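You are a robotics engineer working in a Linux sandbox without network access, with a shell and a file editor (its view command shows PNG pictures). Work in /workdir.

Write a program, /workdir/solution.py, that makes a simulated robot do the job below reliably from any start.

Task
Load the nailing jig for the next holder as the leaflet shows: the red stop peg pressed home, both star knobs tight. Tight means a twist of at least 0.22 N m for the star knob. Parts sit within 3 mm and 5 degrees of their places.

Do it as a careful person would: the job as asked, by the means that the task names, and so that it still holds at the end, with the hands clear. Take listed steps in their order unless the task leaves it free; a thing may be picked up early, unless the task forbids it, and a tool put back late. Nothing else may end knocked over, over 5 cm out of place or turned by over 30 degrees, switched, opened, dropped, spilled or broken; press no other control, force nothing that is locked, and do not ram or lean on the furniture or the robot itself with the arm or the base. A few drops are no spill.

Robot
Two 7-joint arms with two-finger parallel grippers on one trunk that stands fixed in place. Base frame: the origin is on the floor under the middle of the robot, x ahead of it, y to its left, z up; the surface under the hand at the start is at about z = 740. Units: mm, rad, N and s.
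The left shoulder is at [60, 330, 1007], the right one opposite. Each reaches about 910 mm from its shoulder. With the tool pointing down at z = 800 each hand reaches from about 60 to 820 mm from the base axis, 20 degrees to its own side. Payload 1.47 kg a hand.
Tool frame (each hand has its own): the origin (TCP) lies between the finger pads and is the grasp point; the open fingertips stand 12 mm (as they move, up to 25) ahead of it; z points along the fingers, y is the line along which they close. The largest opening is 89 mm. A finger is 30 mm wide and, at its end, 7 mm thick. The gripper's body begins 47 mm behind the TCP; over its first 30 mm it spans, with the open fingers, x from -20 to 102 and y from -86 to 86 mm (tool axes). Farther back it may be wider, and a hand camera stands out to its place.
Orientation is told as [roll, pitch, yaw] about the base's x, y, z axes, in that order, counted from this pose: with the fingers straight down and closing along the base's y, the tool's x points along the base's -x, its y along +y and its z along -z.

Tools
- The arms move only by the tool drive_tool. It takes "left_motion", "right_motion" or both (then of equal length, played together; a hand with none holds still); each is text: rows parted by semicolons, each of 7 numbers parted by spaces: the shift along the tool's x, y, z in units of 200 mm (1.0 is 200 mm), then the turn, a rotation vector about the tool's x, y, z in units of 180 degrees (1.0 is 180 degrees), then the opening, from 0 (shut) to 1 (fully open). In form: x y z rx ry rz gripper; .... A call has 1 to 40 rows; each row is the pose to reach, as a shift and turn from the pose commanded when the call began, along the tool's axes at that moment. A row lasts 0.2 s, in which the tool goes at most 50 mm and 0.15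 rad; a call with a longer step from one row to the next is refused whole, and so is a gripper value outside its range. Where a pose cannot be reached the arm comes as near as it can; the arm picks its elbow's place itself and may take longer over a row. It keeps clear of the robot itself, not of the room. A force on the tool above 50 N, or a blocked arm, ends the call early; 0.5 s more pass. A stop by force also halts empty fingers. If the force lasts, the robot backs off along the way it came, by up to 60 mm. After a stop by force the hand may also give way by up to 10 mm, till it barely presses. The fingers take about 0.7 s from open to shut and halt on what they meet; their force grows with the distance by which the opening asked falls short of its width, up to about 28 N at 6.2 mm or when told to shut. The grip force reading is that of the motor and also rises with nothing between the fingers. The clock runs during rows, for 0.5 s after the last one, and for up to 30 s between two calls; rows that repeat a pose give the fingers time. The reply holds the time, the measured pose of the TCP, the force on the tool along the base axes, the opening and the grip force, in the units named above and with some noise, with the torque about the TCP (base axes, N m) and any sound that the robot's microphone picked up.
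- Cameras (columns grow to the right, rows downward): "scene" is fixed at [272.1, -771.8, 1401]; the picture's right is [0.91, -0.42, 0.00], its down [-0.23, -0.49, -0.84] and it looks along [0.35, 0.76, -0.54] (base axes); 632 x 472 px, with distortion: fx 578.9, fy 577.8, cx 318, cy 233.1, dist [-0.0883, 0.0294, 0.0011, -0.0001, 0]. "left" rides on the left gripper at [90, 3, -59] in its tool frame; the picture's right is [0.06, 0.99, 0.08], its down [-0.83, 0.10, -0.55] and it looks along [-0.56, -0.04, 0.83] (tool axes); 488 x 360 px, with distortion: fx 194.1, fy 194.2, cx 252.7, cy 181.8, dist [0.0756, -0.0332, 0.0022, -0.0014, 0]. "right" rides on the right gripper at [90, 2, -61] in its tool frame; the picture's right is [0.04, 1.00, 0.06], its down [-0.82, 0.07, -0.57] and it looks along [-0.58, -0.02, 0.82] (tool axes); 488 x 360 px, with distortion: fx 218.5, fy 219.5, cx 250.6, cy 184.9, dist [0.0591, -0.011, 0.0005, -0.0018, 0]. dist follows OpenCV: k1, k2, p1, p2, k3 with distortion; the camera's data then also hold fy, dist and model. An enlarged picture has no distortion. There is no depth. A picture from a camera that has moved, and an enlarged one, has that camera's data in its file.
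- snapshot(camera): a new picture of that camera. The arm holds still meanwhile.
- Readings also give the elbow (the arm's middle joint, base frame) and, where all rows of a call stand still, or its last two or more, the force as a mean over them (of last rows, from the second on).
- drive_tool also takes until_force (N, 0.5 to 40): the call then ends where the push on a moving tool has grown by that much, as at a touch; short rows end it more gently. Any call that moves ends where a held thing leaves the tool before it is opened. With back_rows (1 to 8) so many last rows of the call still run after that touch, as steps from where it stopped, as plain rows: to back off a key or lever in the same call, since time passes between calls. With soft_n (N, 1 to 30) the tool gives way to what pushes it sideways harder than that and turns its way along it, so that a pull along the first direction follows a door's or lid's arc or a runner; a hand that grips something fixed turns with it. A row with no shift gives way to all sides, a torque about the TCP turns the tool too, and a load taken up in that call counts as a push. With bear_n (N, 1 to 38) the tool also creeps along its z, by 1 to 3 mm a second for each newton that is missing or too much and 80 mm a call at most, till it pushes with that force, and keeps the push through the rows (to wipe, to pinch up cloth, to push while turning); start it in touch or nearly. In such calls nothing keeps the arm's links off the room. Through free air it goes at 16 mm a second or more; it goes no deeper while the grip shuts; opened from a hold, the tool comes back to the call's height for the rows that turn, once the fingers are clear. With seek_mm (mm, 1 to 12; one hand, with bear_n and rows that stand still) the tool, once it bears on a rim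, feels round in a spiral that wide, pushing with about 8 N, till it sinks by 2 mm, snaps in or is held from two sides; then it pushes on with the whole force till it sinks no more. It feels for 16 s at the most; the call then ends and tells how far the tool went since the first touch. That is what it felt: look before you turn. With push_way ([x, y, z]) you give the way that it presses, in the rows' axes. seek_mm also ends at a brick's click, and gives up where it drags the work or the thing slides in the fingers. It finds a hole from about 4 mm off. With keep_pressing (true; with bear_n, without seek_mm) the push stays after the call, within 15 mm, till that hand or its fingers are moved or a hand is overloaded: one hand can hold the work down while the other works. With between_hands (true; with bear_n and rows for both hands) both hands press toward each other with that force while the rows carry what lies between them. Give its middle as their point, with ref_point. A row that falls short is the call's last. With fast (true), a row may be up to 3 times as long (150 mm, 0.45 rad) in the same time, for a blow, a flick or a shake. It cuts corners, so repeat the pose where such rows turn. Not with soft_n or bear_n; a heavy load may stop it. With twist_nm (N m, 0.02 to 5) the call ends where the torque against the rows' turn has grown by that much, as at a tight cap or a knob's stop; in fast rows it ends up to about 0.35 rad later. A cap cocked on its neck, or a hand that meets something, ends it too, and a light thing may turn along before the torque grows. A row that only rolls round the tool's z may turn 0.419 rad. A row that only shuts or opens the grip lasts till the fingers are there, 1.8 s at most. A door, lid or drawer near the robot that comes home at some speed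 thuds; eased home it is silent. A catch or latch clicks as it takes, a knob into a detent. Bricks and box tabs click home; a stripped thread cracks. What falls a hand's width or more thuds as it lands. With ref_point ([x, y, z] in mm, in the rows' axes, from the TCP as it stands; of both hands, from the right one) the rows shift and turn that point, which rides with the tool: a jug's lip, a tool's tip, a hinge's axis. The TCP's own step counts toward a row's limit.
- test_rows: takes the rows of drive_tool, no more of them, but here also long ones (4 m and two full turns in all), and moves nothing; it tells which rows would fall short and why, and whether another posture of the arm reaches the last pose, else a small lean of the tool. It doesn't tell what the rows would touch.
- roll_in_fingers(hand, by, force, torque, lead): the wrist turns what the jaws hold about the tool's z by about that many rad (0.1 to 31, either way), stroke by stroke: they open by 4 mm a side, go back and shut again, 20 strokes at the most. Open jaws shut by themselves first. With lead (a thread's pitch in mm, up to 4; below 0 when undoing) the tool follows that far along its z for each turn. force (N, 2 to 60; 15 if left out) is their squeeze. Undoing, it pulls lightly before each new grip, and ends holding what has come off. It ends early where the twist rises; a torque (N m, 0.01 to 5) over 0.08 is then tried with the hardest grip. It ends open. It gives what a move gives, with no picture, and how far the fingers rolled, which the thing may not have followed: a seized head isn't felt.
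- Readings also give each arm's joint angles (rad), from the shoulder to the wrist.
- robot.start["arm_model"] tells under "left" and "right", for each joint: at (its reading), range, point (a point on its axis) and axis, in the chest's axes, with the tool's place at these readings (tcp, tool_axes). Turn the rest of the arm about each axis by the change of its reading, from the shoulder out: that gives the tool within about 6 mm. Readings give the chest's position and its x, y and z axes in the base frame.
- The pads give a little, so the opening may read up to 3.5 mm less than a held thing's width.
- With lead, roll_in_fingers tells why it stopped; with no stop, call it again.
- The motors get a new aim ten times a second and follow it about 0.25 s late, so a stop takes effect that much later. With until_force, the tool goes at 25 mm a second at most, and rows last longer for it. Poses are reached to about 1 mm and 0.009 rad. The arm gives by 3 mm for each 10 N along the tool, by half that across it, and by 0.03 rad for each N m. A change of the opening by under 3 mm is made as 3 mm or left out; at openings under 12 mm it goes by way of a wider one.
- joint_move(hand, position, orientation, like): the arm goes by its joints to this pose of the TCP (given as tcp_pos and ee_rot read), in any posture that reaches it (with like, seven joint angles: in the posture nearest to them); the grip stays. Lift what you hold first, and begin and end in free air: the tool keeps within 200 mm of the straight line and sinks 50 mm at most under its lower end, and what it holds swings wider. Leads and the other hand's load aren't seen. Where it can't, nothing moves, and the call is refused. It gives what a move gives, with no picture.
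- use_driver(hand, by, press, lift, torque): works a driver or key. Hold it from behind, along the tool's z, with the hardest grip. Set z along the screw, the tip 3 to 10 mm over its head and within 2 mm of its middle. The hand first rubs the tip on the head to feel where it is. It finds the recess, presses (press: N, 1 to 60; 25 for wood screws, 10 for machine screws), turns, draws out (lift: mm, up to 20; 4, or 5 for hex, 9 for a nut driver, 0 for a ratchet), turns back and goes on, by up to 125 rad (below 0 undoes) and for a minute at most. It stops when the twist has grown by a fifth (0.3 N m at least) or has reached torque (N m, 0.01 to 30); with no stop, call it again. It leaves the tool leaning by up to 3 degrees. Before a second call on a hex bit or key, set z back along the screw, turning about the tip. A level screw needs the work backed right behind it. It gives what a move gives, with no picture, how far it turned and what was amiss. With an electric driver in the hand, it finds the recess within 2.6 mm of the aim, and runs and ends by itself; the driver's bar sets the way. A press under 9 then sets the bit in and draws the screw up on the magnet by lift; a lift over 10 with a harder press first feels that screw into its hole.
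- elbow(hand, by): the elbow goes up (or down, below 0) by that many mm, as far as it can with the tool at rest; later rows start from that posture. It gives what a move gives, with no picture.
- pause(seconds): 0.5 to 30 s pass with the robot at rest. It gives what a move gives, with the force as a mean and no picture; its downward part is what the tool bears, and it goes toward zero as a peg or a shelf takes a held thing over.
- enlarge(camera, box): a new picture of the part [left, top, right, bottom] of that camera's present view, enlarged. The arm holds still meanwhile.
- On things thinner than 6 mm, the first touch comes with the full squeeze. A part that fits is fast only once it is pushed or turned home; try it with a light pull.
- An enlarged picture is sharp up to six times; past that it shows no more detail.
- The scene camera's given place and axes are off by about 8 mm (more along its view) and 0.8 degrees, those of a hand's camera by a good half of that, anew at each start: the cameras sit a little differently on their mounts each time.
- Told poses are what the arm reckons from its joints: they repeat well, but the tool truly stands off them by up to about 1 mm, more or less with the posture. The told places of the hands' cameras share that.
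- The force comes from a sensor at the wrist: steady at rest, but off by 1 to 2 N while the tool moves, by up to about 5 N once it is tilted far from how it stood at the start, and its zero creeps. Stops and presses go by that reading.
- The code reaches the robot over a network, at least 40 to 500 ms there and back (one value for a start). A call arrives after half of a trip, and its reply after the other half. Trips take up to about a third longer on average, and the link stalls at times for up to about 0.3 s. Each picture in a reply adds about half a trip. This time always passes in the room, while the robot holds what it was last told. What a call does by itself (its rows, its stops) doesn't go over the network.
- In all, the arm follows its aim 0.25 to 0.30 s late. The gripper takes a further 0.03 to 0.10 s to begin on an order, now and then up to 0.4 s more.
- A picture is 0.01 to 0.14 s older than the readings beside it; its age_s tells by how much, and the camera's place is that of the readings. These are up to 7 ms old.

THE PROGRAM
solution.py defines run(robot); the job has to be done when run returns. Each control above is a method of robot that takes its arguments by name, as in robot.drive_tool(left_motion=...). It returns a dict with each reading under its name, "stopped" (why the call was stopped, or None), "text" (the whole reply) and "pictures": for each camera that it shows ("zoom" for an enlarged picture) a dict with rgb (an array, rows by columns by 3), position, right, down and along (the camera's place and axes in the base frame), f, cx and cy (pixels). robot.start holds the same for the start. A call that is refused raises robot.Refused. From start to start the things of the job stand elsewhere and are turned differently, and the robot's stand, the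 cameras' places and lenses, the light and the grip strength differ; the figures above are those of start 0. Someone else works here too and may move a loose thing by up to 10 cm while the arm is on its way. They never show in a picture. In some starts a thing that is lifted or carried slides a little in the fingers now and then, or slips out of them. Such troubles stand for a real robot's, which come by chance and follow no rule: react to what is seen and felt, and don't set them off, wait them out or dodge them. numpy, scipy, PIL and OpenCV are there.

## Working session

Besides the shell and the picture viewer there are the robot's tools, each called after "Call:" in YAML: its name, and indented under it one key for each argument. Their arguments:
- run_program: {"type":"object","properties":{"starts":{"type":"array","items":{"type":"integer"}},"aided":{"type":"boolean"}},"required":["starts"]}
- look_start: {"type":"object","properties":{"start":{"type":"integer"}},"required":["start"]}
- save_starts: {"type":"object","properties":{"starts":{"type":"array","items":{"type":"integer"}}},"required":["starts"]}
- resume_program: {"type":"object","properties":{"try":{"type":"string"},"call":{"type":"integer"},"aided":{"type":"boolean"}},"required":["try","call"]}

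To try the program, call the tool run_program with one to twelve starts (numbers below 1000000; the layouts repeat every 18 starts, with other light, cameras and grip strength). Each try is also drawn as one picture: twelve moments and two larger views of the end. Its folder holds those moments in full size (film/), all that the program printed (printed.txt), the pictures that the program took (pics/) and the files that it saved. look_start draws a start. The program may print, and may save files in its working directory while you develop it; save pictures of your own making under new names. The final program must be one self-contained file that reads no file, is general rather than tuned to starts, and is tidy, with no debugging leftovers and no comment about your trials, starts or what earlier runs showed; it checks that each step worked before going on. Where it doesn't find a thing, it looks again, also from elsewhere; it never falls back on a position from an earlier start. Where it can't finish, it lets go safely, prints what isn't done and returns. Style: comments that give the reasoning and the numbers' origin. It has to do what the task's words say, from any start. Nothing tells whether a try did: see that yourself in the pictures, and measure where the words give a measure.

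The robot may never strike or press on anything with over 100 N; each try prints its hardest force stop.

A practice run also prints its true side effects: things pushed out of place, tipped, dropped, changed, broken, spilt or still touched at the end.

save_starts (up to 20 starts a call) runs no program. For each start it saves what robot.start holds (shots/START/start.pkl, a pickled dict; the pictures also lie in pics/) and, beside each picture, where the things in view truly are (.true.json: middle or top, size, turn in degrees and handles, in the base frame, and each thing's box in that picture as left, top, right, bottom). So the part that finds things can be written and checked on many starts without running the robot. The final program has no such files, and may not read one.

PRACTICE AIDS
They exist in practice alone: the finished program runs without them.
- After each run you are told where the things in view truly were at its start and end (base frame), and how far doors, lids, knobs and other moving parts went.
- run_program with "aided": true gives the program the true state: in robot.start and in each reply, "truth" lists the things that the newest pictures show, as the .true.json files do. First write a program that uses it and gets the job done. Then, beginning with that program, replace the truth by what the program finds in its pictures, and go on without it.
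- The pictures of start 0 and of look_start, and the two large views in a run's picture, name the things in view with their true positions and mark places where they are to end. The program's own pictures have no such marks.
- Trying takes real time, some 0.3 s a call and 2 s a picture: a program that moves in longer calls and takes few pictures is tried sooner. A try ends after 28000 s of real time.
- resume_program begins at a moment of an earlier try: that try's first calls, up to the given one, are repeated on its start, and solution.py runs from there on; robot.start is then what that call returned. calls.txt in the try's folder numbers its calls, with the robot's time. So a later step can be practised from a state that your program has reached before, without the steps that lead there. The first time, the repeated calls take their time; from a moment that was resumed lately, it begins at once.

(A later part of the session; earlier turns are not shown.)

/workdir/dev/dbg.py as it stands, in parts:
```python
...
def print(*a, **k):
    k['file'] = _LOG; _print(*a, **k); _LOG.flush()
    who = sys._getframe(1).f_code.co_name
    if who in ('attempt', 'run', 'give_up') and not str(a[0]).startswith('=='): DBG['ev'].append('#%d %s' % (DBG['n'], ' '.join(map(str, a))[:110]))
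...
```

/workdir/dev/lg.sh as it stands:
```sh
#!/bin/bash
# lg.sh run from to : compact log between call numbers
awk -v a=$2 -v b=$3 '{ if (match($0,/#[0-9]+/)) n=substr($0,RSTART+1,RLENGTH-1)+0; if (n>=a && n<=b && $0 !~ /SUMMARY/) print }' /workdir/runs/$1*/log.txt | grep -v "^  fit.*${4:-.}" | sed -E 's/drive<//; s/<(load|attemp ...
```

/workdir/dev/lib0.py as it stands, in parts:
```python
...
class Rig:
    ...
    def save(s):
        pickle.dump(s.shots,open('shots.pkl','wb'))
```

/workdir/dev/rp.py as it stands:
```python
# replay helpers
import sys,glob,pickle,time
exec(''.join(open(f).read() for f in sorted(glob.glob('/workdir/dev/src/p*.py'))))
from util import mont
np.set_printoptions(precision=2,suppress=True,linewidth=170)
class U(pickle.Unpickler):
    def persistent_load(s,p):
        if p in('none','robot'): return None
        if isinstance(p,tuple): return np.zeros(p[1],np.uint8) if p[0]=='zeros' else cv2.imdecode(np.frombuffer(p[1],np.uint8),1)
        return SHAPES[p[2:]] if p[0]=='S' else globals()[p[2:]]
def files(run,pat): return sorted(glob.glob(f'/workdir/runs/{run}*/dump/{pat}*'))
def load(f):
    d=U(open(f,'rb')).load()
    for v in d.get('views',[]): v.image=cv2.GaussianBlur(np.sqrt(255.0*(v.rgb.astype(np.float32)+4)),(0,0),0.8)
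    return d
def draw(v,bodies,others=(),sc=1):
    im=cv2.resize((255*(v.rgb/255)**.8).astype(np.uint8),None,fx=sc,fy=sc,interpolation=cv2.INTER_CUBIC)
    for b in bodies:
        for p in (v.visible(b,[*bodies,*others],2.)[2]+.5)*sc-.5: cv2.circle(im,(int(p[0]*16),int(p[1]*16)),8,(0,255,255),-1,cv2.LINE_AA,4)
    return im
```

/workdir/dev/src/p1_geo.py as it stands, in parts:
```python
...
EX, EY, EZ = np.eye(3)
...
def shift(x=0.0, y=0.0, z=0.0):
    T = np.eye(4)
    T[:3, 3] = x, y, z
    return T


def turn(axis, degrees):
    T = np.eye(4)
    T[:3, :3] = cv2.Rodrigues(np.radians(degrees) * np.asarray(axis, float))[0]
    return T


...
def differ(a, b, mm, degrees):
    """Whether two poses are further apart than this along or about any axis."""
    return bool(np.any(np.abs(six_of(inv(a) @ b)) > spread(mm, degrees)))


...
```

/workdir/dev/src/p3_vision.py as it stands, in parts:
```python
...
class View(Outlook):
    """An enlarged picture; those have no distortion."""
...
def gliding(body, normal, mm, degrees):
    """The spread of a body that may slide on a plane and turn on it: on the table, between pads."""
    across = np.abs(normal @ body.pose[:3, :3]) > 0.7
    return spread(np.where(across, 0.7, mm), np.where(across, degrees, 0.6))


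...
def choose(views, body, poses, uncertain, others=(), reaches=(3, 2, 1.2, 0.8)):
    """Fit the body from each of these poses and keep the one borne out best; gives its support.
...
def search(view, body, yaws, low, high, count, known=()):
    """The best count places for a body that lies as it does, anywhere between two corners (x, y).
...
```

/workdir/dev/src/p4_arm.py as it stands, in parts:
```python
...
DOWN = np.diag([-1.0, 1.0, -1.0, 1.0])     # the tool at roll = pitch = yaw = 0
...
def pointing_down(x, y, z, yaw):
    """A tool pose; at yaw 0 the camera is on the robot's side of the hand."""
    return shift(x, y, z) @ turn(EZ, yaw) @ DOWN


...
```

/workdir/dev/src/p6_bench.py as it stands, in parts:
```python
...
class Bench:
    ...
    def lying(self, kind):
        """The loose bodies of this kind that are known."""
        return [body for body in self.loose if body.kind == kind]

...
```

```bash
cd /workdir/dev && W=170 ./lg.sh 049_start139 20 30; W=170 ./lg.sh 049_start139 130 446 | grep -v "go<scour\|GAUGE\|park" | cut -c1-170; cat st.py; ls ../runs/049_start139/pics | head -40 | tr '\n' ' '
```

```text
 #21 t37 r swing<calibrate<begin [589.8 -10. 970.] yaw -135.1 tilt 0.1 F [0.2 0. 0.] op 88.8 
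 #23 t41 r swing<calibrate<begin [590.4 -10.4 969.9] yaw 90.1 tilt 0.0 F [0.3 -0.1 0.2] op 88.8 
 #25 t48 r swing<travel<visit<survey [499.9 -200. 1059.8] yaw 0.0 tilt 0.2 F [0.3 -0.2 -0.1] op 88.8 
 see #27 sight core 0.13 at [662.2 -313.6 743.2] yaw -102.6 moved [0.52 0.06 0.03] [0.08 -0.07 -0.45] 
 see #28 sight core 0.12 at [824.4 -136.5 744.5] yaw -175.7 moved [1.16 -0.81 1.63] [-0.02 -0.14 -0.05] 
 see #29 sight core 0.10 at [826. -165.8 742.9] yaw -175.3 moved [-0.14 -0.53 0.05] [-0.08 0.18 0.13] 
 #30 t56 r swing<travel<park<visit [450.2 -249.8 1069.5] yaw 45.1 tilt 28.1 F [0.3 -0.1 0.5] op 88.8 
 #134 t222 r swing<travel<visit<scour [586.1 -219.9 953.4] yaw -19.2 tilt 0.2 F [0.2 -0.3 0.] op 88.8 
 #145 t236 r swing<travel<visit<scour [715.9 -219.2 952.8] yaw -21.3 tilt 0.2 F [-0.3 -0.5 0.3] op 88.8 
 #156 t246 r swing<travel<visit<scour [454.4 -75.4 952.8] yaw 2.1 tilt 0.2 F [-0.1 -0.4 0.] op 88.8 
 #168 t268 l swing<travel<visit<scour [455.2 74.7 952.9] yaw -2.0 tilt 0.3 F [0.6 0. 0.] op 88.8 
 #180 t289 r swing<travel<visit<scour [455.5 -220.4 952.8] yaw -15.6 tilt 0.2 F [-0.3 -0.5 0.3] op 88.8 
 see #190 scour core 0.42 at [469.4 -275.5 743.6] yaw -110.7 moved [469.42 -275.5 743.61] [0.15 0.21 -110.67] 
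 see #192 is_there core 0.48 at [469.4 -275.5 743.2] yaw -110.8 moved [-0.04 0.02 -0.39] [-0.17 0.16 179.9] 
 WAY straight ('right', 'cost 0.7', 'w 22.1 op 46.1', 'tips', array([0. , 0. , 44.6]), 'tilt 0 yaw -111') cpu 0.2
 #193 t305 r swing<travel<pick<fetch [469.5 -275.7 890.4] yaw -110.9 tilt 0.2 F [0.1 -0.6 0.2] op 88.8 
 #194 t306 r open_to<pick<fetch [469.5 -275.6 890.5] yaw -110.8 tilt 0.2 F [-0.1 -0.6 0.1] op 46.5 
 see #196 sight core 0.58 at [470.2 -275.5 743.5] yaw -110.7 moved [-0.3 0.71 0.24] [0.78 0.23 0.06] 
 #197 t309 r go<take<pick [468.1 -275.6 848.1] yaw -110.9 tilt 0.9 F [0.1 -0.6 0.3] op 46.5 uf5 
 see #199 sight core 0.61 at [469.7 -275.4 743.6] yaw -110.7 moved [0.12 -0.48 0.08] [-0.29 0.03 0.04] 
 #200 t311 r go<take<pick [468.7 -275.7 843.] yaw -110.8 tilt 0.9 F [0. -0.3 0.3] op 46.5 uf5 
 #201 t314 r feel<take<pick [469.2 -275.5 812.9] yaw -110.8 tilt 0.6 F [-0.1 -0.4 0.] op 46.5 uf5 
 #202 t315 r open_to<take<pick [468.9 -275.6 812.7] yaw -110.4 tilt 0.5 F [-1. -0.5 1.6] op 22.8 
 #203 t317 r go<pick<fetch [468.5 -275.3 853.5] yaw -110.4 tilt 0.6 F [-0.1 -0.3 -2.2] op 22.4 uf35 
 WAY placing ('right', 'cost 0.7', 'w 22.1 op 46.1', 'tips', array([0. , 0. , 44.6]), 'tilt 0 yaw -97') cpu 0.1
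 #204 t319 r go<travel<visit [468.1 -276.3 947.9] yaw -110.4 tilt 0.5 F [-0.4 -0.7 -2.1] op 22.4 
 #205 t321 r swing<travel<visit<lower [662.7 -68.6 947.4] yaw -96.5 tilt 0.3 F [0. -0.7 -1.8] op 22.4 
 see #209 measure core 0.66 at [662.5 -69.3 878.5] yaw -96.6 moved [0.76 -0.67 0.27] [-0.52 -0.32 0.13] 
 #210 t330 r go<lower [663. -68.3 871.8] yaw -96.0 tilt 0.6 F [0.2 -0.6 -2.1] op 22.4 uf10 
 see #214 measure core 0.56 at [663.2 -68.3 802.8] yaw -96.1 moved [-0.2 0.17 -0.07] [0.23 0.21 0.09] 
 #215 t335 r go<lower [663. -68.3 872.2] yaw -96.6 tilt 0.2 F [-0.1 -0.6 -2.] op 22.4 uf10 
 #216 t342 r feel<lower [663.1 -68.4 831.2] yaw -96.4 tilt 0.4 F [-1.9 -1.3 3.5] op 22.4 uf10 
 #217 t342 r go<lower [663.2 -68.3 831.2] yaw -96.4 tilt 0.3 F [0.1 -0.1 1.4] op 22.4 
 #218 t344 r open_to<release [662.8 -68.2 830.2] yaw -96.4 tilt 0.3 F [0.3 -0.8 0.2] op 45.9 
 #219 t346 r go<release [662.6 -67.5 869.9] yaw -96.4 tilt 0.3 F [0. -0.6 0.4] op 45.9 
 see #223 examine core 0.59 at [663.3 -67.8 761.9] yaw -96.4 moved [-0.53 0.07 -0.51] [0.04 0.01 -0.] 
 EXAMINE #223 core (array([-0.39, 0.51, 0.12]), '0.2')
== step 2 seat the far side slat call #223 cpu 74
 WAY straight None cpu 10.4
 WAY straight None cpu 16.9
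 WAY roundabout ('left', 'cost 2.8', 'w 7.7 op 31.7', 'tips', array([-69.4, 11. , 0.]), 'tilt 3 yaw -67') cpu 26.1
 WAY roundabout ('left', 'cost 0.0', 'w 7.7 op 31.7', 'tips', array([0.4, 6.6, 0.]), 'tilt 7 yaw -68') cpu 29.9
 #226 t382 l go<travel<pick [448.3 235.9 1070.] yaw -44.9 tilt 28.1 F [0.2 0.1 0.3] op 88.8 
 #227 t384 l swing<travel<pick<fetch [619.3 274.4 891.9] yaw -67.2 tilt 3.4 F [-0.5 -0.1 0.3] op 88.8 
 #228 t386 l go<travel<pick [619.7 288. 891.9] yaw -67.2 tilt 3.4 F [-0.4 0.2 -0.2] op 88.8 uf8 
 #229 t387 l open_to<pick<fetch [619.8 288. 892.1] yaw -67.2 tilt 3.4 F [-0.3 -0.2 -0.1] op 32.3 
 #230 t391 l go<size_up<pick [546.8 257.3 904.1] yaw -67.3 tilt 3.4 F [-0.1 0. -0.2] op 32.3 uf8 
 #232 t393 l go<size_up<pick [620.3 287.3 892.3] yaw -67.2 tilt 3.4 F [0.2 0.3 0.] op 32.3 
 see #234 sight side 0.70 at [645.4 220.1 779.9] yaw -67.6 moved [1.08 1.52 0.57] [1.79 -0.09 0.24] 
 #235 t397 l go<take<pick [618.8 286.7 855.2] yaw -67.9 tilt 2.9 F [-0.2 0.1 -0.1] op 32.3 uf5 
 see #237 sight side 0.75 at [645.8 219.6 779.9] yaw -67.6 moved [0.67 0.07 -0.16] [0.11 -0. 0.12] 
 #238 t398 l go<take<pick [618.6 285.5 849.8] yaw -67.9 tilt 2.9 F [-0.3 0.1 -0.2] op 32.3 uf5 
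 #239 t401 l feel<take<pick [619.8 285.3 819.4] yaw -67.9 tilt 2.9 F [0. -0.1 0.2] op 32.3 uf5 
 #240 t403 l open_to<take<pick [618.9 284.3 819.6] yaw -67.8 tilt 2.9 F [0. -0.5 0.1] op 7.6 
 #241 t405 l go<pick<fetch [619.7 285. 859.8] yaw -68.0 tilt 2.9 F [-0.3 -0.1 -0.6] op 7.6 uf35 
 #242 t413 l go<travel<visit [618.8 285.5 946.8] yaw -67.8 tilt 2.8 F [0.3 0. -0.4] op 7.6 
 #243 t414 l go<travel<visit [617.8 274.4 949.] yaw -67.9 tilt 2.8 F [-0.3 0.2 -0.1] op 7.6 
 #244 t416 l swing<travel<visit<hand_over [539.2 70.1 948.2] yaw -89.9 tilt 22.0 F [-0.2 0. 0.2] op 7.6 
 #245 t418 l go<travel<visit [540.2 79.2 945.9] yaw -89.9 tilt 22.0 F [0.2 0.1 -0.2] op 7.6 uf8 
 #246 t419 l go<hand_over<regrip [540.3 79.3 946.1] yaw -89.9 tilt 22.0 F [0.1 0. -0.3] op 7.6 
 #247 t420 r open_to<hand_over<regrip [449.6 -249.8 1069.8] yaw 44.8 tilt 27.9 F [0. -0.5 -0.1] op 32.0 
 #248 t422 r swing<hand_over<regrip [539.7 -36.8 1075.3] yaw 89.9 tilt 18.0 F [0. -0.6 -0.1] op 32.0 
 #249 t426 r go<size_up<hand_over [459.6 -38.6 1075.9] yaw 89.9 tilt 18.0 F [0.3 -0.6 -0.5] op 32.0 uf8 
 #251 t427 r go<size_up<hand_over [540.7 -38.1 1075.9] yaw 89.9 tilt 18.0 F [0.3 -0.6 0.1] op 32.0 
 see #253 sight side 0.69 at [540.7 4.2 931.2] yaw -89.8 moved [-4.03 0.88 0.01] [0.27 -0.02 0.13] 
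 #254 t432 r go<take<hand_over [539.9 -9.7 1004.4] yaw 90.6 tilt 17.7 F [0. -0.4 0.1] op 32.0 uf5 
 see #256 sight side 0.66 at [540.7 2. 933.] yaw -89.8 moved [2.63 1.06 -0.] [-0.23 -0.02 -0.18] 
 #257 t433 r go<take<hand_over [540.8 -11.5 1001.3] yaw 90.5 tilt 17.7 F [0. -0.5 0.1] op 32.0 uf5 
 #258 t436 r feel<take<hand_over [540.6 -2.1 972.4] yaw 90.6 tilt 17.7 F [0. -0.7 0.3] op 32.0 uf5 
 #259 t438 r open_to<take<hand_over [540.4 -2. 972.2] yaw 90.1 tilt 17.7 F [0. -0.6 0.1] op 7.6 
 #260 t439 l open_to<release<hand_over [540.1 78.8 946.1] yaw -90.0 tilt 22.1 F [-0.3 -0.2 0.] op 22.1 
 #261 t441 l go<release<hand_over [540.2 94.5 983.8] yaw -90.0 tilt 22.1 F [-0.1 0.1 -0.1] op 22.1 
 #262 t443 l go<hand_over<regrip [539.5 120. 1048.5] yaw -90.0 tilt 22.1 F [0. -0.1 -0.2] op 22.1 
 WAY placing ('right', 'cost 1.2', 'w 7.7 op 31.7', 'tips', array([1. , 16.5, 0.]), 'tilt 30 yaw 79') cpu 0.1
 #264 t446 r swing<travel<visit<lower [698.7 -84.3 953.6] yaw 78.9 tilt 30.0 F [-0.6 0.1 0.1] op 7.6 
 see #268 measure side 0.49 at [701.1 -71.3 915.8] yaw -101.0 moved [-0.98 -0.31 0.07] [-0.01 -0.12 -0.36] 
 #269 t454 r go<lower [699. -84.5 883.7] yaw 79.0 tilt 29.6 F [0. -0.5 0.] op 7.6 uf5 
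 see #273 measure side 0.59 at [701.4 -71.6 845.7] yaw -100.9 moved [-0.19 -0.11 0.08] [-0.12 0.04 -0.03] 
 #274 t458 r go<lower [699.1 -84.6 883.8] yaw 78.9 tilt 29.1 F [0. -0.5 -0.1] op 7.6 uf5 
 #275 t465 r feel<lower [699.1 -85.5 847.6] yaw 78.8 tilt 29.6 F [0.4 -0.8 0.4] op 7.6 uf5 r28 TOUCH
 #276 t466 r open_to<release [699.1 -85.5 847.6] yaw 78.8 tilt 29.6 F [0. -0.8 0.] op 32.0 
 #277 t468 r go<release [694.8 -104. 882.5] yaw 78.8 tilt 29.6 F [0.2 -0.9 -0.3] op 32.0 
 see #281 examine side 0.67 at [701.4 -72.7 809.] yaw -101.0 moved [0.2 -0.87 -0.14] [0.33 -0.04 0.24] 
 EXAMINE #281 far side slat (array([0.66, 0.49, -0.36]), '0.2')
== step 3 seat the near side slat call #281 cpu 176
 WAY straight ('left', 'cost 0.0', 'w 7.7 op 31.7', 'tips', array([0.4, 6.6, 0.]), 'tilt 7 yaw 112') cpu 0.2
 #284 t480 l swing<travel<pick<fetch [687.5 247.4 905.4] yaw 112.3 tilt 7.1 F [0. 0. 0.] op 22.1 
 #285 t481 l open_to<pick<fetch [687.4 247.4 904.5] yaw 112.3 tilt 7.1 F [0. -0.2 -0.2] op 32.0 
 #286 t485 l go<size_up<pick [612.9 217. 907.] yaw 112.3 tilt 7.1 F [-0.1 -0.1 0.3] op 32.0 uf8 
 #288 t486 l go<size_up<pick [687. 248. 905.3] yaw 112.3 tilt 7.1 F [-0.2 0.3 0.1] op 32.0 
 see #290 sight side 0.76 at [685.7 239.2 779.7] yaw 112.3 moved [0.84 0.93 -2.49] [2.06 0.04 0.23] 
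 #291 t490 l go<take<pick [686.6 247.5 846.1] yaw 112.6 tilt 7.6 F [-0.2 0.3 -0.1] op 32.0 uf5 
 see #293 sight side 0.74 at [685.4 239.2 780.6] yaw 111.9 moved [0.03 0.91 -0.37] [-0.42 -0.34 -0.05] 
 #294 t491 l go<take<pick [685.8 246.8 841.2] yaw 112.0 tilt 7.7 F [-0.1 0.4 -0.1] op 32.0 uf5 
 #295 t494 l feel<take<pick [685.5 243.2 811.9] yaw 112.0 tilt 7.8 F [-0.1 0. 0.2] op 32.0 uf5 
 #296 t495 l open_to<take<pick [685.5 243.3 811.7] yaw 112.0 tilt 7.7 F [-0.2 0.2 0.6] op 7.6 
 #297 t498 l go<pick<fetch [685.3 243.9 851.8] yaw 112.1 tilt 7.8 F [0.2 -0.2 -0.4] op 7.6 uf35 
 WAY placing ('left', 'cost 0.0', 'w 7.7 op 31.7', 'tips', array([0.4, 6.6, 0.]), 'tilt 0 yaw -92') cpu 0.1
 #298 t500 l go<travel<visit [685.2 242.9 938.5] yaw 112.0 tilt 7.7 F [0.1 0. -0.6] op 7.6 
 #299 t504 l swing<travel<visit<lower [624.3 -63.8 948.7] yaw -91.6 tilt 0.1 F [-0.3 0. 0.1] op 7.6 
 see #303 measure side 0.63 at [624.6 -62.6 917.3] yaw -91.8 moved [-1.22 -0. -0.28] [0.5 -0.37 -0.46] 
 #304 t512 l go<lower [624.1 -66.6 877.8] yaw -91.6 tilt 0.7 F [0.1 0.1 0.] op 7.6 uf5 
 see #308 measure side 0.62 at [624.2 -65.5 846.7] yaw -91.8 moved [0.02 0.37 -0.1] [0.05 0.08 0.08] 
 #309 t516 l go<lower [624.2 -66.6 878.] yaw -91.6 tilt 0.7 F [-0.1 0.3 0.] op 7.6 uf5 
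 #310 t522 l feel<lower [624.4 -66.6 840.4] yaw -91.6 tilt 0.7 F [-0.1 0. 0.7] op 7.6 uf5 r28 TOUCH
 #311 t524 l open_to<release [624.1 -66.9 840.4] yaw -91.6 tilt 0.7 F [0.2 -0.1 0.5] op 32.0 
 #312 t526 l go<release [624.6 -67.1 880.5] yaw -91.7 tilt 0.7 F [0.2 -0.2 0.1] op 32.0 
 see #316 examine side 0.71 at [624.1 -66.5 809.] yaw -91.7 moved [0.87 -0.2 0.32] [0.48 0.01 0.16] 
 EXAMINE #316 near side slat (array([0.9 , 0.59, -0.23]), '0.7')
== step 4 seat the face slat call #316 cpu 187
 WAY straight None cpu 0.1
 WAY roundabout ('left', 'cost 1.9', 'w 7.7 op 31.7', 'tips', array([-46.1, 24.7, 0.]), 'tilt 1 yaw -68') cpu 6.5
 #317 t536 l go<travel<pick [624.4 -66.8 902.5] yaw -91.6 tilt 0.7 F [0.1 0.2 -0.1] op 32.0 
 #318 t538 l swing<travel<pick<fetch [620. 164.3 902.9] yaw -67.7 tilt 1.0 F [-0.3 0.1 0.3] op 32.0 
 #319 t540 l open_to<pick<fetch [620.5 163.9 902.7] yaw -67.7 tilt 1.1 F [0. 0.1 0.1] op 32.0 
 #320 t543 l go<size_up<pick [546.1 133.5 903.8] yaw -67.8 tilt 1.1 F [0.1 0.2 0.2] op 32.0 uf8 
 #322 t545 l go<size_up<pick [620.3 164.9 903.] yaw -67.7 tilt 1.1 F [0. 0.1 0.4] op 32.0 
 see #324 sight face 0.48 at [597.1 203. 783.6] yaw 110.8 moved [0.2 -8.6 -5.13] [-0.27 -1.59 0.49] 
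 #325 t547 l go<take<pick [613. 160.5 871.5] yaw -69.2 tilt 1.1 F [0.4 -0.2 0.3] op 32.0 uf5 
 see #327 sight face 0.44 at [596. 207.5 782.1] yaw 111.2 moved [4.74 -1.23 0.54] [-0.36 0.38 -0.] 
 #328 t549 l go<take<pick [612.5 165.4 864.5] yaw -68.7 tilt 1.2 F [0. 0. 0.3] op 32.0 uf5 
 #329 t552 l feel<take<pick [612.5 165.7 834.4] yaw -68.7 tilt 1.3 F [0.1 -0.2 0.4] op 32.0 uf5 
 #330 t553 l open_to<take<pick [612.6 165.7 834.4] yaw -68.7 tilt 1.2 F [0.3 -0.1 0.2] op 7.6 
 #331 t556 l go<pick<fetch [612.3 166. 875.2] yaw -68.7 tilt 1.2 F [0.1 0.1 -0.3] op 7.6 uf35 
 #332 t559 l go<travel<visit [611.8 165.7 974.5] yaw -68.7 tilt 1.2 F [-0.1 0. -0.4] op 7.6 
 #333 t560 l go<travel<visit [611.9 165.7 1023.6] yaw -68.7 tilt 1.2 F [0.1 -0.1 -0.5] op 7.6 
 #334 t564 l swing<travel<visit<hand_over [498.2 44.9 1005.3] yaw 169.1 tilt 43.9 F [0.6 0.1 -0.4] op 7.6 
 #335 t565 l go<hand_over<regrip [498.3 45.1 956.5] yaw 169.1 tilt 43.9 F [0.6 -0.2 -0.1] op 7.6 
 #336 t567 r open_to<hand_over<regrip [450.3 -249.9 1069.9] yaw 45.3 tilt 28.0 F [0.2 -0.5 -0.1] op 88.4 
 #337 t568 r swing<hand_over<regrip [530. -90. 1009.9] yaw -14.4 tilt 47.7 F [0.3 -0.7 0.3] op 88.4 
 see #339 sight face 0.14 at [546.1 8.2 937.5] yaw -9.2 moved [4.52 14.56 0.6] [0.13 -0.47 8.37] 
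Could not seat the face slat: the other hand does not see it.
 #340 t571 l recover<run [498. 45. 956.6] yaw 169.1 tilt 43.8 F [0.7 0.1 -0.5] op 7.6 {'seconds': 1.5} 
 #341 t574 r go<recover [516.9 -124.8 1043.8] yaw -14.4 tilt 47.7 F [0.2 -0.5 0.] op 88.4 uf10 
== step 4 seat the face slat call #341 cpu 196
 #343 t578 l go<hand_over<regrip [497.9 45.1 957.8] yaw 169.1 tilt 44.1 F [0.5 0.2 -0.8] op 7.6 
 #344 t579 r open_to<hand_over<regrip [449.8 -249.9 1070.1] yaw 44.9 tilt 28.0 F [0.1 -0.4 -0.1] op 88.4 
 #345 t581 r swing<hand_over<regrip [529.5 -89.8 1010.2] yaw -14.6 tilt 47.8 F [0.2 -0.5 -0.2] op 88.4 
 see #347 sight face 0.12 at [545.9 6.6 936.5] yaw -12.1 moved [4.57 11.42 -0.3] [0.21 -0. 3.64] 
Could not seat the face slat: the other hand does not see it.
 #348 t583 l recover<run [497.5 45.3 957.2] yaw 169.1 tilt 44.1 F [0.3 0. -0.6] op 7.6 {'seconds': 1.5} 
 #349 t586 r go<recover [516.9 -124.8 1043.6] yaw -14.6 tilt 47.8 F [0.3 -0.6 -0.4] op 88.4 uf10 
 #351 t589 l go<travel<visit [498.4 45.5 1005.4] yaw 169.1 tilt 44.1 F [0.3 -0.2 -0.3] op 7.6 
 #352 t593 l swing<travel<visit<put_down [612. 165. 1022.4] yaw -68.9 tilt 1.2 F [0.1 -0.3 -0.1] op 7.6 
 #353 t599 l go<put_down<recover [612.5 165.9 874.3] yaw -68.8 tilt 1.1 F [0.1 -0.3 -0.3] op 7.6 uf4 
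 #354 t604 l feel<put_down<recover [612.6 165.1 850.7] yaw -68.8 tilt 1.1 F [0.2 -0.3 0.3] op 7.6 uf4 r20 TOUCH
 #355 t605 l open_to<release<put_down [612.2 165.8 850.8] yaw -68.8 tilt 1.1 F [0.4 -0.5 0.] op 32.0 
 #356 t607 l go<release<put_down [612.9 164.9 891.] yaw -68.8 tilt 1.1 F [0.2 -0.3 0.2] op 32.0 
== step 4 seat the face slat call #356 cpu 198
 #357 t608 l go<travel<visit [612.3 164.9 902.4] yaw -68.8 tilt 1.1 F [0.2 -0.1 0.3] op 32.0 
 #358 t614 l swing<travel<visit<scour [581.7 194.2 952.9] yaw 16.3 tilt 0.2 F [0.4 0.1 0.1] op 32.0 
 see #370 is_there face 0.48 at [605.1 191. 801.2] yaw 110.8 moved [-23.85 -5.16 -13.26] [29.34 -122.48 -123.65] 
 #371 t628 l swing<travel<visit<scour [585.5 193.8 953.2] yaw 16.2 tilt 0.0 F [0. 0.2 0.] op 32.0 
 see #381 scour face 0.50 at [612.8 154.1 815.2] yaw -67.9 moved [612.77 154.11 815.17] [61.61 -60.85 -40.94] 
 see #383 is_there face 0.43 at [613.7 154.8 814.9] yaw -68.4 moved [-0.03 -1.16 -0.26] [-41.13 -114.27 -132.3] 
 #384 t642 l swing<travel<visit<scour [455.3 195.7 953.4] yaw 12.5 tilt 0.4 F [0.2 0.1 0.2] op 32.0 
 see #394 scour face 0.34 at [593.3 200.4 803.4] yaw 112.2 moved [593.33 200.4 803.41] [45.13 87.02 77.61] 
 see #396 is_there face 0.67 at [599.7 200.3 802.1] yaw 110.4 moved [1.22 6.25 -1.29] [-23.96 124.02 127.25] 
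 WAY straight None cpu 0.1
 WAY roundabout ('left', 'cost 1.4', 'w 7.7 op 31.7', 'tips', array([-20.2, 22.5, 0.]), 'tilt 4 yaw -69') cpu 6.6
 #397 t666 l swing<travel<pick<fetch [606.1 181.6 903.3] yaw -69.4 tilt 3.9 F [0.4 0.1 0.] op 32.0 
 #398 t667 l open_to<pick<fetch [606. 181.5 903.5] yaw -69.5 tilt 3.9 F [0.2 0. -0.1] op 32.0 
 #399 t671 l go<size_up<pick [530.5 154. 903.1] yaw -69.5 tilt 3.9 F [0.5 -0.2 -0.1] op 32.0 uf8 
 #401 t673 l go<size_up<pick [605.9 181.9 903.3] yaw -69.5 tilt 4.0 F [0.2 0. 0.2] op 32.0 
 see #403 sight face 0.75 at [599.7 199.5 801.5] yaw 111.2 moved [-0.58 -0.73 -0.22] [0.44 0.8 1.04] 
 #404 t674 l go<take<pick [607.7 180. 886.9] yaw -69.0 tilt 5.0 F [0.2 0.2 -0.3] op 32.0 uf5 
 see #406 sight face 0.83 at [599.6 199.9 801.8] yaw 111.1 moved [0.3 0.31 -0.04] [-0.27 -0.16 -0.02] 
 #407 t676 l go<take<pick [606.7 180.8 882.5] yaw -69.0 tilt 5.0 F [0.4 -0.2 -0.5] op 32.0 uf5 
 #408 t679 l feel<take<pick [605.8 183. 852.2] yaw -69.0 tilt 5.0 F [0.3 -0.1 0.1] op 32.0 uf5 
 #409 t680 l open_to<take<pick [606. 183. 852.3] yaw -69.0 tilt 4.6 F [-0.2 0. 0.] op 7.6 
 #410 t683 l go<pick<fetch [606. 182.8 892.5] yaw -69.0 tilt 4.6 F [0.1 -0.2 -0.9] op 7.6 uf35 
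 #411 t686 l go<travel<visit [605.6 183. 978.8] yaw -69.0 tilt 4.6 F [0.2 0.2 -0.8] op 7.6 
 #412 t687 l go<travel<visit [606.5 182.8 1013.9] yaw -68.6 tilt 5.0 F [0.5 -0.5 -0.7] op 7.6 
 #413 t689 l swing<travel<visit<hand_over [553.7 35.9 993.9] yaw 0.0 tilt 43.8 F [0.2 0.2 -0.6] op 7.6 
 #414 t690 l go<hand_over<regrip [554. 35.8 959.5] yaw -0.1 tilt 43.8 F [0.6 -0.6 -0.7] op 7.6 
 #415 t691 r open_to<hand_over<regrip [450.1 -250.2 1069.8] yaw 45.1 tilt 28.1 F [-0.3 -0.5 0.2] op 88.4 
 #416 t693 r swing<hand_over<regrip [498.1 -94. 997.2] yaw 3.3 tilt 49.5 F [-0.2 -0.3 0.1] op 88.4 
 see #418 sight face 0.75 at [540.4 4. 922.] yaw -169.5 moved [-1.09 2.56 3.23] [-0.05 -0.68 -0.67] 
 #419 t697 r go<take<hand_over [510. -33.8 947.6] yaw 3.0 tilt 49.4 F [0.1 -0.6 0.1] op 88.4 uf5 
 see #421 sight face 0.77 at [540.6 4.1 922.2] yaw -169.2 moved [-0.29 0.11 -0.09] [-0.68 0.15 -0.27] 
 #422 t698 r go<take<hand_over [512.3 -31.1 944.4] yaw 3.1 tilt 50.6 F [0.2 -0.5 0.2] op 88.4 uf5 
 #423 t702 r feel<take<hand_over [517.4 -8.3 925.3] yaw 3.1 tilt 50.6 F [-0.2 -0.6 0.1] op 88.4 uf5 
 #424 t703 r open_to<take<hand_over [517.1 -9.1 925.3] yaw 3.0 tilt 50.6 F [-0.4 -1.7 0.3] op 84.2 
 #425 t705 l open_to<release<hand_over [553.7 35.9 959.6] yaw -0.1 tilt 43.7 F [0.7 0.2 -0.2] op 21.4 
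 #426 t707 l go<release<hand_over [553.9 64.2 989.] yaw -0.1 tilt 43.7 F [0.5 -0.3 0.2] op 21.4 
 #427 t708 l go<hand_over<regrip [553.6 111.8 1039.2] yaw 0.1 tilt 44.1 F [0.7 -0.1 0.2] op 21.4 
 WAY placing ('right', 'cost 4.7', 'w 84.3 op 88.8', 'tips', array([22. , 0. , 2.4]), 'tilt 10 yaw 83') cpu 0.1
 #429 t712 r swing<travel<visit<lower [659.9 -94.4 894.5] yaw 83.7 tilt 9.9 F [0.1 -0.9 -0.3] op 84.2 
 see #433 measure face 0.50 at [662.6 -70.1 883.2] yaw -96.4 moved [-0.07 0.05 -0.69] [0.16 0.23 0.21] 
 #434 t719 r go<lower [660.3 -91.6 872.] yaw 83.5 tilt 10.2 F [0.5 -0.8 -0.2] op 84.2 uf5 
 see #438 measure face 0.55 at [663. -67.1 860.7] yaw -96.8 moved [-0.1 -0.09 0.07] [0.44 0.06 0.26] 
 #439 t726 r go<lower [659.9 -92.3 872.] yaw 83.9 tilt 10.4 F [0.2 -1. -0.3] op 84.2 uf5 
 #440 t731 r feel<lower [660.6 -92.8 852.8] yaw 83.9 tilt 10.6 F [-0.1 -0.7 0.5] op 84.2 uf5 r16 TOUCH
 #441 t732 r open_to<release [660.6 -92.8 852.7] yaw 83.9 tilt 10.6 F [0. -0.7 0.] op 88.8 
 #442 t734 r go<release [659.9 -99.9 892.2] yaw 83.9 tilt 10.6 F [-0.1 -1. 0.] op 88.8 
 see #446 examine face 0.61 at [663.1 -68.7 841.3] yaw -96.2 moved [0.44 -0.1 0.47] [0.03 -0.28 -0.03] 
 EXAMINE #446 face slat (array([0.72, 0.53, 0.25]), '0.4')
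== step 5 seat the stop peg call #446 cpu 240
 WAY straight ('right', 'cost 0.0', 'w 40.2 op 64.2', 'tips', array([0. , 0. , 61.4]), 'tilt 0 yaw 1') cpu 0.4
# st.py run pattern... : stack overlays into a.png
import sys,glob,numpy as np
from PIL import Image
run=glob.glob('/workdir/runs/'+sys.argv[1]+'*')[0]
fs=[f for p in sys.argv[2:] for f in sorted(glob.glob(run+'/ov/'+p+'*'))]
ims=[Image.open(f) for f in fs]; W=1952; x=y=0; pos=[]
for i in ims:
    if x+i.width>W and x: x=0;y+=360
    pos.append((x,y)); x+=i.width
o=Image.new('RGB',(max(p[0]+i.width for p,i in zip(pos,ims)),y+360))
from PIL import ImageDraw
for p,i,f in zip(pos,ims,fs): o.paste(i,p); ImageDraw.Draw(o).text((p[0]+3,p[1]+3),f.split('/')[-1],fill=(255,255,0))
o.save('/workdir/dev/a.png'); print([f.split('/')[-1] for f in fs])
000_left.json 000_left.png 000_right.json 000_right.png 000_scene.json 000_scene.png 001_left.json 001_left.png 002_right.json 002_right.png 006_zoom.json 006_zoom.png 007_zoom.json 007_zoom.png 008_zoom.json 008_zoom.png 011_zoom.json 011_zoom.png 013_zoom.json 013_zoom.png 016_zoom.json 016_zoom.png 020_zoom.json 020_zoom.png 021_zoom.json 021_zoom.png 022_zoom.json 022_zoom.png 024_zoom.json 024_zoom.png 027_zoom.json 027_zoom.png 029_zoom.json 029_zoom.png 032_zoom.json 032_zoom.png 033_zoom.json 033_zoom.png 034_zoom.json 034_zoom.png 
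```

```bash
cd /workdir/dev && python st.py 049_start139 324 327 339 347 && python - <<'E'
from PIL import Image
a=Image.open('/workdir/dev/a.png'); w=Image.open('/workdir/runs/049_start139/pics/032_zoom.png').rotate(180).resize((976,720))
o=Image.new('RGB',(max(a.width,976),a.height+720)); o.paste(a,(0,0)); o.paste(w,(0,a.height)); o.save('/workdir/dev/a.png')
E
```

```text
['324_sight_face_61.jpg', '327_sight_face_62.jpg', '339_sight_face_63.jpg', '347_sight_face_64.jpg']
```

View /workdir/dev/a.png

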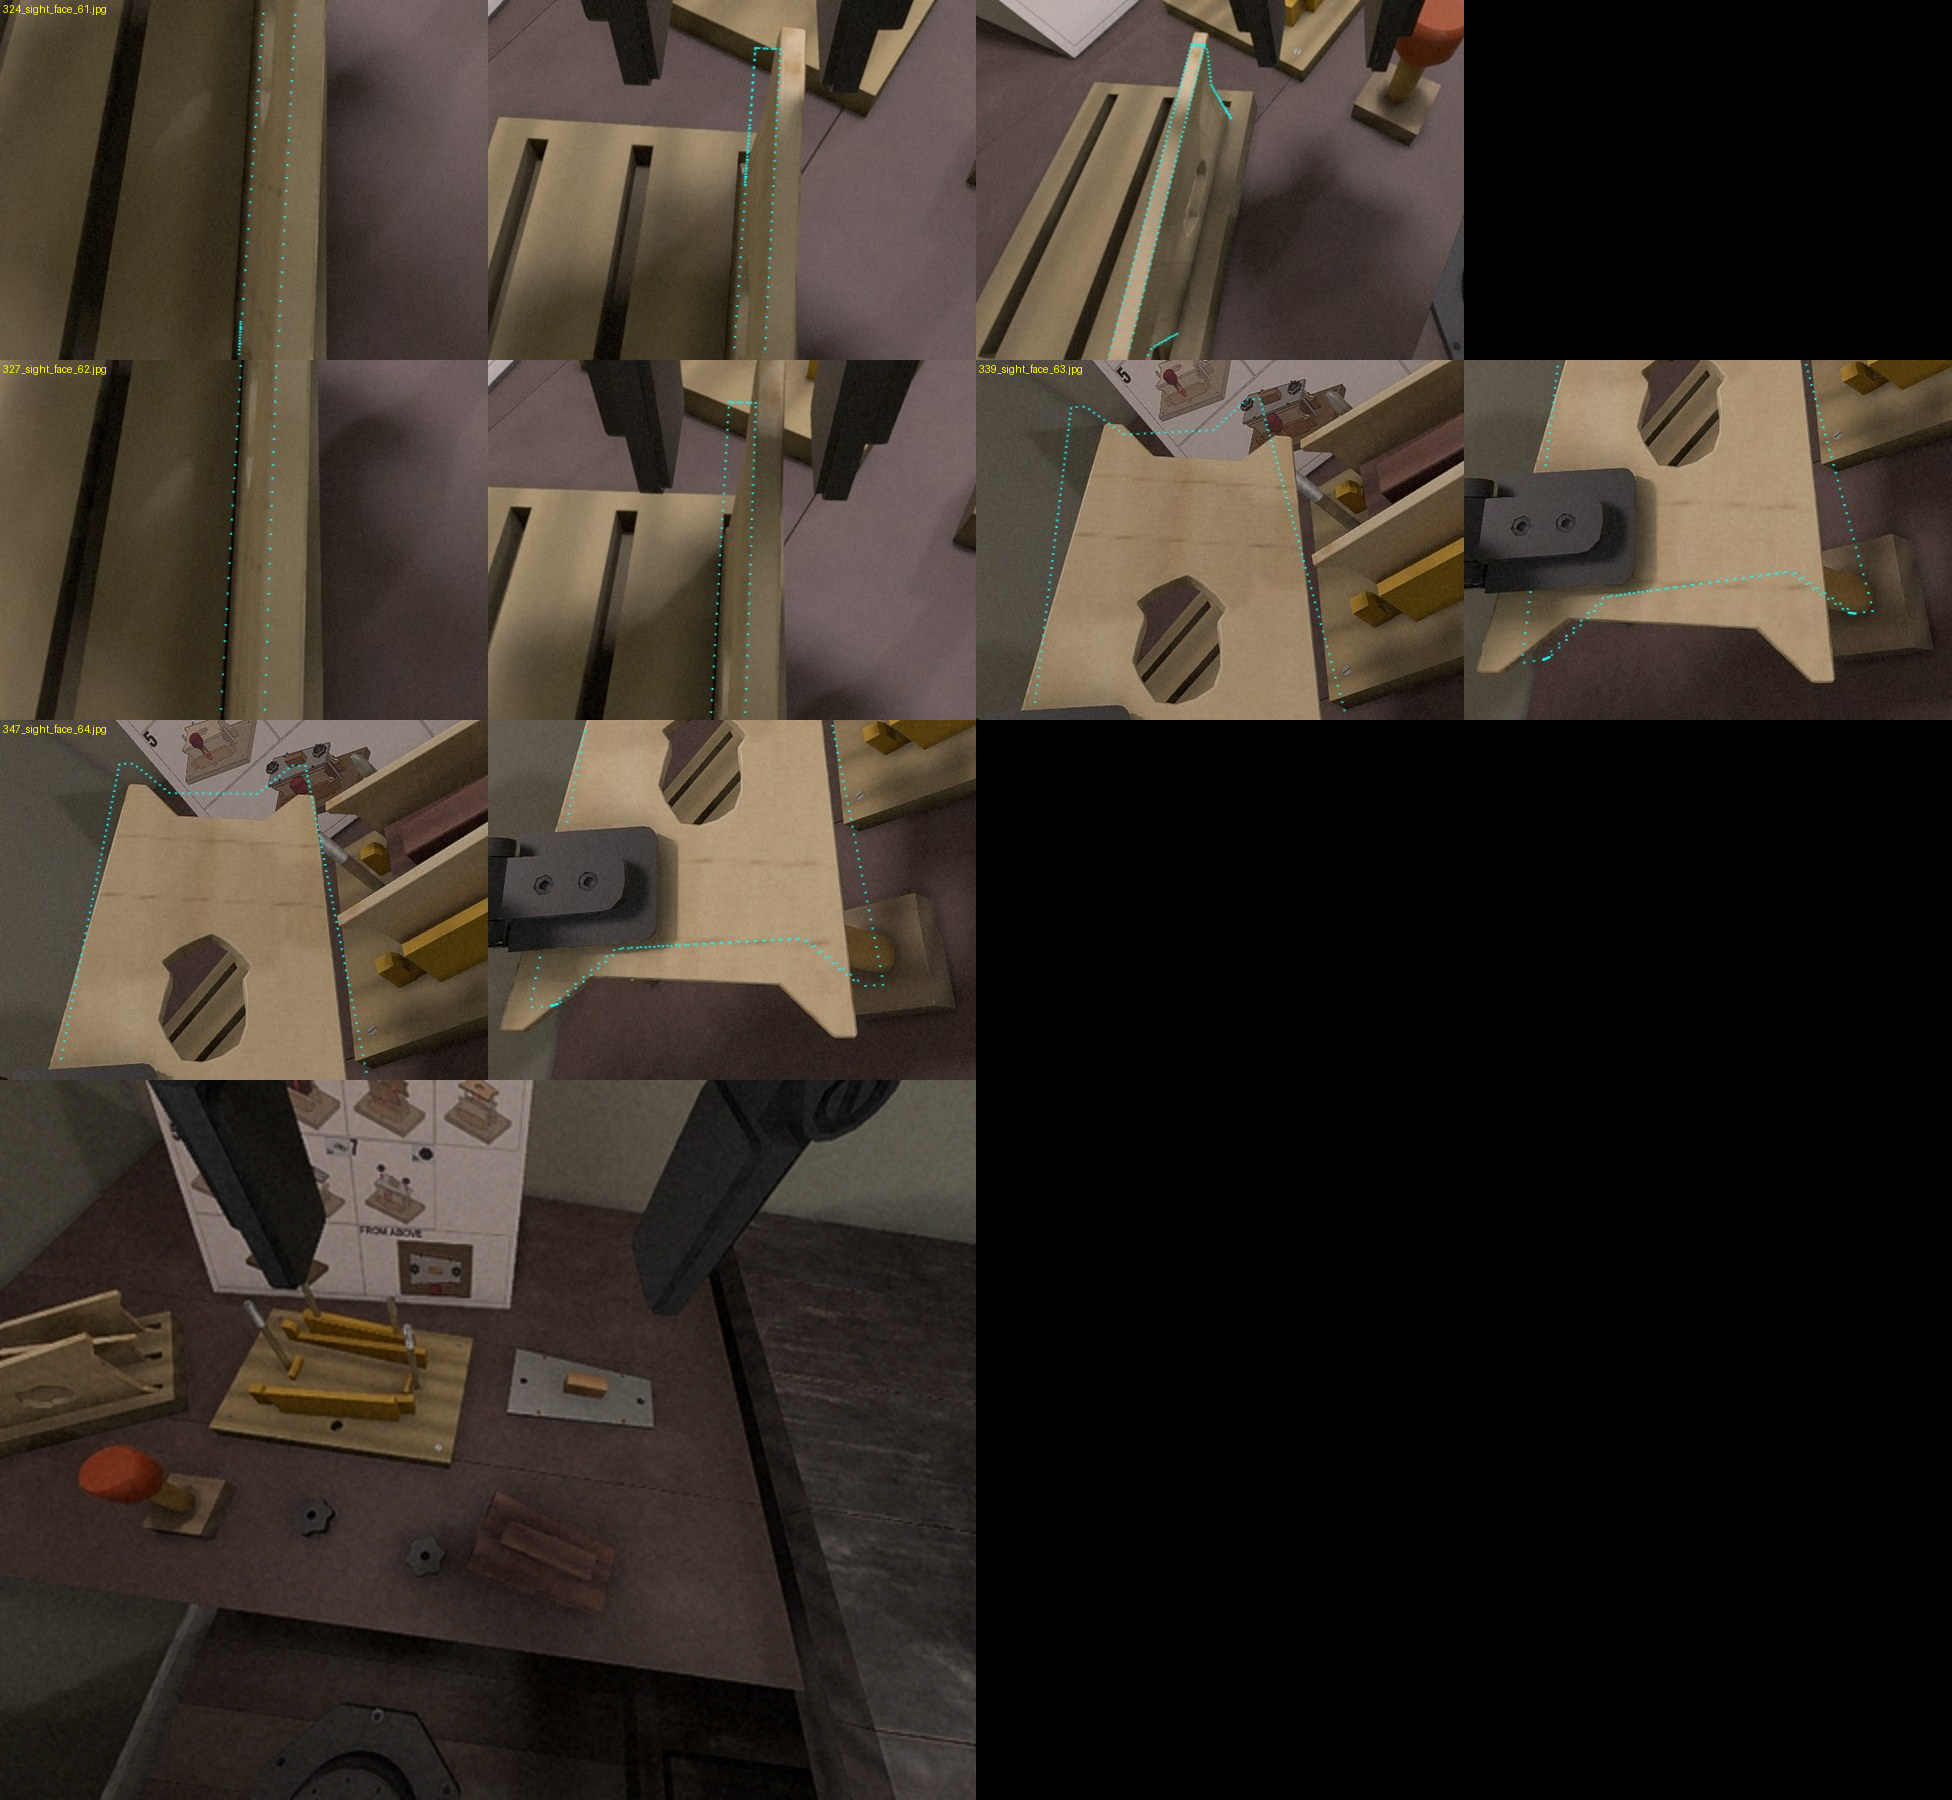

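```bash
cd /workdir/dev && cat top.py; cat ../runs/049_start139/pics/032_zoom.json; sed -n 25,40p ../runs/049_start139/calls.txt | cut -c1-200
```

```text
from rp import *
def top(job,extra=(),name='a.png'):
    im=np.full((900,1000,3),255,np.uint8)
    def px(p): return (int(500-p[1]),int(1150-p[0]))
    for t in [job.leaflet,*job.things()]:
        for p in t.surface(3.0):
            c=int(np.clip((p[2]-job.table)*2,0,255)); cv2.circle(im,px(p),1,(c,100,255-c),-1)
    for t in extra:
        for p in (t.surface(3.0) if isinstance(t,Body) else t): cv2.circle(im,px(p),1,(0,160,0),-1)
    for a in job.arms:
        for r in (690,): cv2.circle(im,px(a.shoulder),r,(150,150,150),1)
    cv2.imwrite(name,im[:,:,::-1])
{"position": [407.5, -200.3, 1119.0], "right": [-0.008, 0.9975, -0.0702], "down": [0.8938, 0.0386, 0.4469], "along": [0.4485, -0.0591, -0.8918], "f": 180.7, "cx": 246.6, "cy": 179.6, "age_s": 0.043}25 47.7 s joint_move
26 47.8 s enlarge
27 48.4 s enlarge
28 48.6 s enlarge
29 48.8 s enlarge
30 55.5 s joint_move
31 62.0 s joint_move
32 62.1 s enlarge
33 62.7 s enlarge
34 62.9 s enlarge
35 63.1 s enlarge
36 70.0 s joint_move
37 76.5 s joint_move
38 76.6 s enlarge
39 77.1 s enlarge
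40 77.3 s enlarge
```

```bash
cd /workdir/dev && cat rp.py; cat > t_core.py <<'E'
from rp import *
import json
from PIL import Image
def setup(run):
    f=sorted(glob.glob(run+'/ck1_*.pkl'),key=lambda f:int(f.split('_')[-1][:-4]))[0]
    _,n,job=load(f)
    ps=[p for p in sorted(glob.glob(run+'/pics/*_zoom.json'))[:30]]
    ps=[(p,json.load(open(p))) for p in ps]
    ps=[(p,d) for p,d in ps if d['f']<260 and abs(d['position'][1]+200)<20 and d['position'][2]>1100]
    p,d=ps[1]; d['rgb']=np.array(Image.open(p[:-4]+'png').convert('RGB'))
    R=job.left.readings
    for a,T in ((job.right,pointing_down(500,-200,1060,0)),(job.left,pointing_down(450,250,1070,-45)@turn(EY,-28))):
        R[a.side+'_tcp_pos']=T[:3,3]; R[a.side+'_ee_rot']=Rotation.from_matrix((T@DOWN)[:3,:3]).as_euler('xyz'); R[a.side+'_opening']=88.8; a.aim=T
    return job,View(job.right,job.arms,d)
if __name__=='__main__':
  for run in sorted(glob.glob('/workdir/runs/04[789]_*')):
    job,v=setup(run); out=[]
    c=job.lying('core'); true=c[0].pose if c else shift(469.4,-275.5,743)@turn(EZ,-110.7)
    for known in ([job.jig],[job.jig,job.leaflet]):
        found=[]
        for score,pose in search(v,job.body('core',shift(0,0,job.table)),range(-180,180,4),(370,-460),(830,120),12,known):
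            body=job.body('core',pose); body.play=gliding(body,EZ,2.5,3)
            s=choose([v],body,[pose],body.play,known,(4,2.5,1.5))
            found.append((score,s,not differ(body.pose,true,6,6)))
        r1=[i for i,f in enumerate(found) if f[2]]
        f2=sorted(found,key=lambda f:-f[0]-f[1]); r2=[i for i,f in enumerate(f2) if f[2]]
        t=next((f for f in f2 if f[2]),(0,0)); o=next(f for f in f2 if not f[2])
        out.append('rank %s %s true %.2f %.2f other %.2f %.2f'%(r1[:1],r2[:1],*t[:2],*o[:2]))
    print(run[-12:],'grain %.2f'%v.grain,' | '.join(out),flush=True)
E
python t_core.py
```

```text
# replay helpers
import sys,glob,pickle,time
exec(''.join(open(f).read() for f in sorted(glob.glob('/workdir/dev/src/p*.py'))))
from util import mont
np.set_printoptions(precision=2,suppress=True,linewidth=170)
class U(pickle.Unpickler):
    def persistent_load(s,p):
        if p in('none','robot'): return None
        if isinstance(p,tuple): return np.zeros(p[1],np.uint8) if p[0]=='zeros' else cv2.imdecode(np.frombuffer(p[1],np.uint8),1)
        return SHAPES[p[2:]] if p[0]=='S' else globals()[p[2:]]
def files(run,pat): return sorted(glob.glob(f'/workdir/runs/{run}*/dump/{pat}*'))
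def load(f):
    d=U(open(f,'rb')).load()
    for v in d.get('views',[]): v.image=cv2.GaussianBlur(np.sqrt(255.0*(v.rgb.astype(np.float32)+4)),(0,0),0.8)
    return d
def draw(v,bodies,others=(),sc=1):
    im=cv2.resize((255*(v.rgb/255)**.8).astype(np.uint8),None,fx=sc,fy=sc,interpolation=cv2.INTER_CUBIC)
    for b in bodies:
        for p in (v.visible(b,[*bodies,*others],2.)[2]+.5)*sc-.5: cv2.circle(im,(int(p[0]*16),int(p[1]*16)),8,(0,255,255),-1,cv2.LINE_AA,4)
    return imTraceback (most recent call last):
  File "/workdir/dev/t_core.py", line 17, in <module>
    job,v=setup(run); out=[]
          ~~~~~^^^^^
  File "/workdir/dev/t_core.py", line 6, in setup
    _,n,job=load(f)
            ~~~~^^^
  File "/workdir/dev/rp.py", line 14, in load
    for v in d.get('views',[]): v.image=cv2.GaussianBlur(np.sqrt(255.0*(v.rgb.astype(np.float32)+4)),(0,0),0.8)
             ^^^^^
AttributeError: 'tuple' object has no attribute 'get'
```

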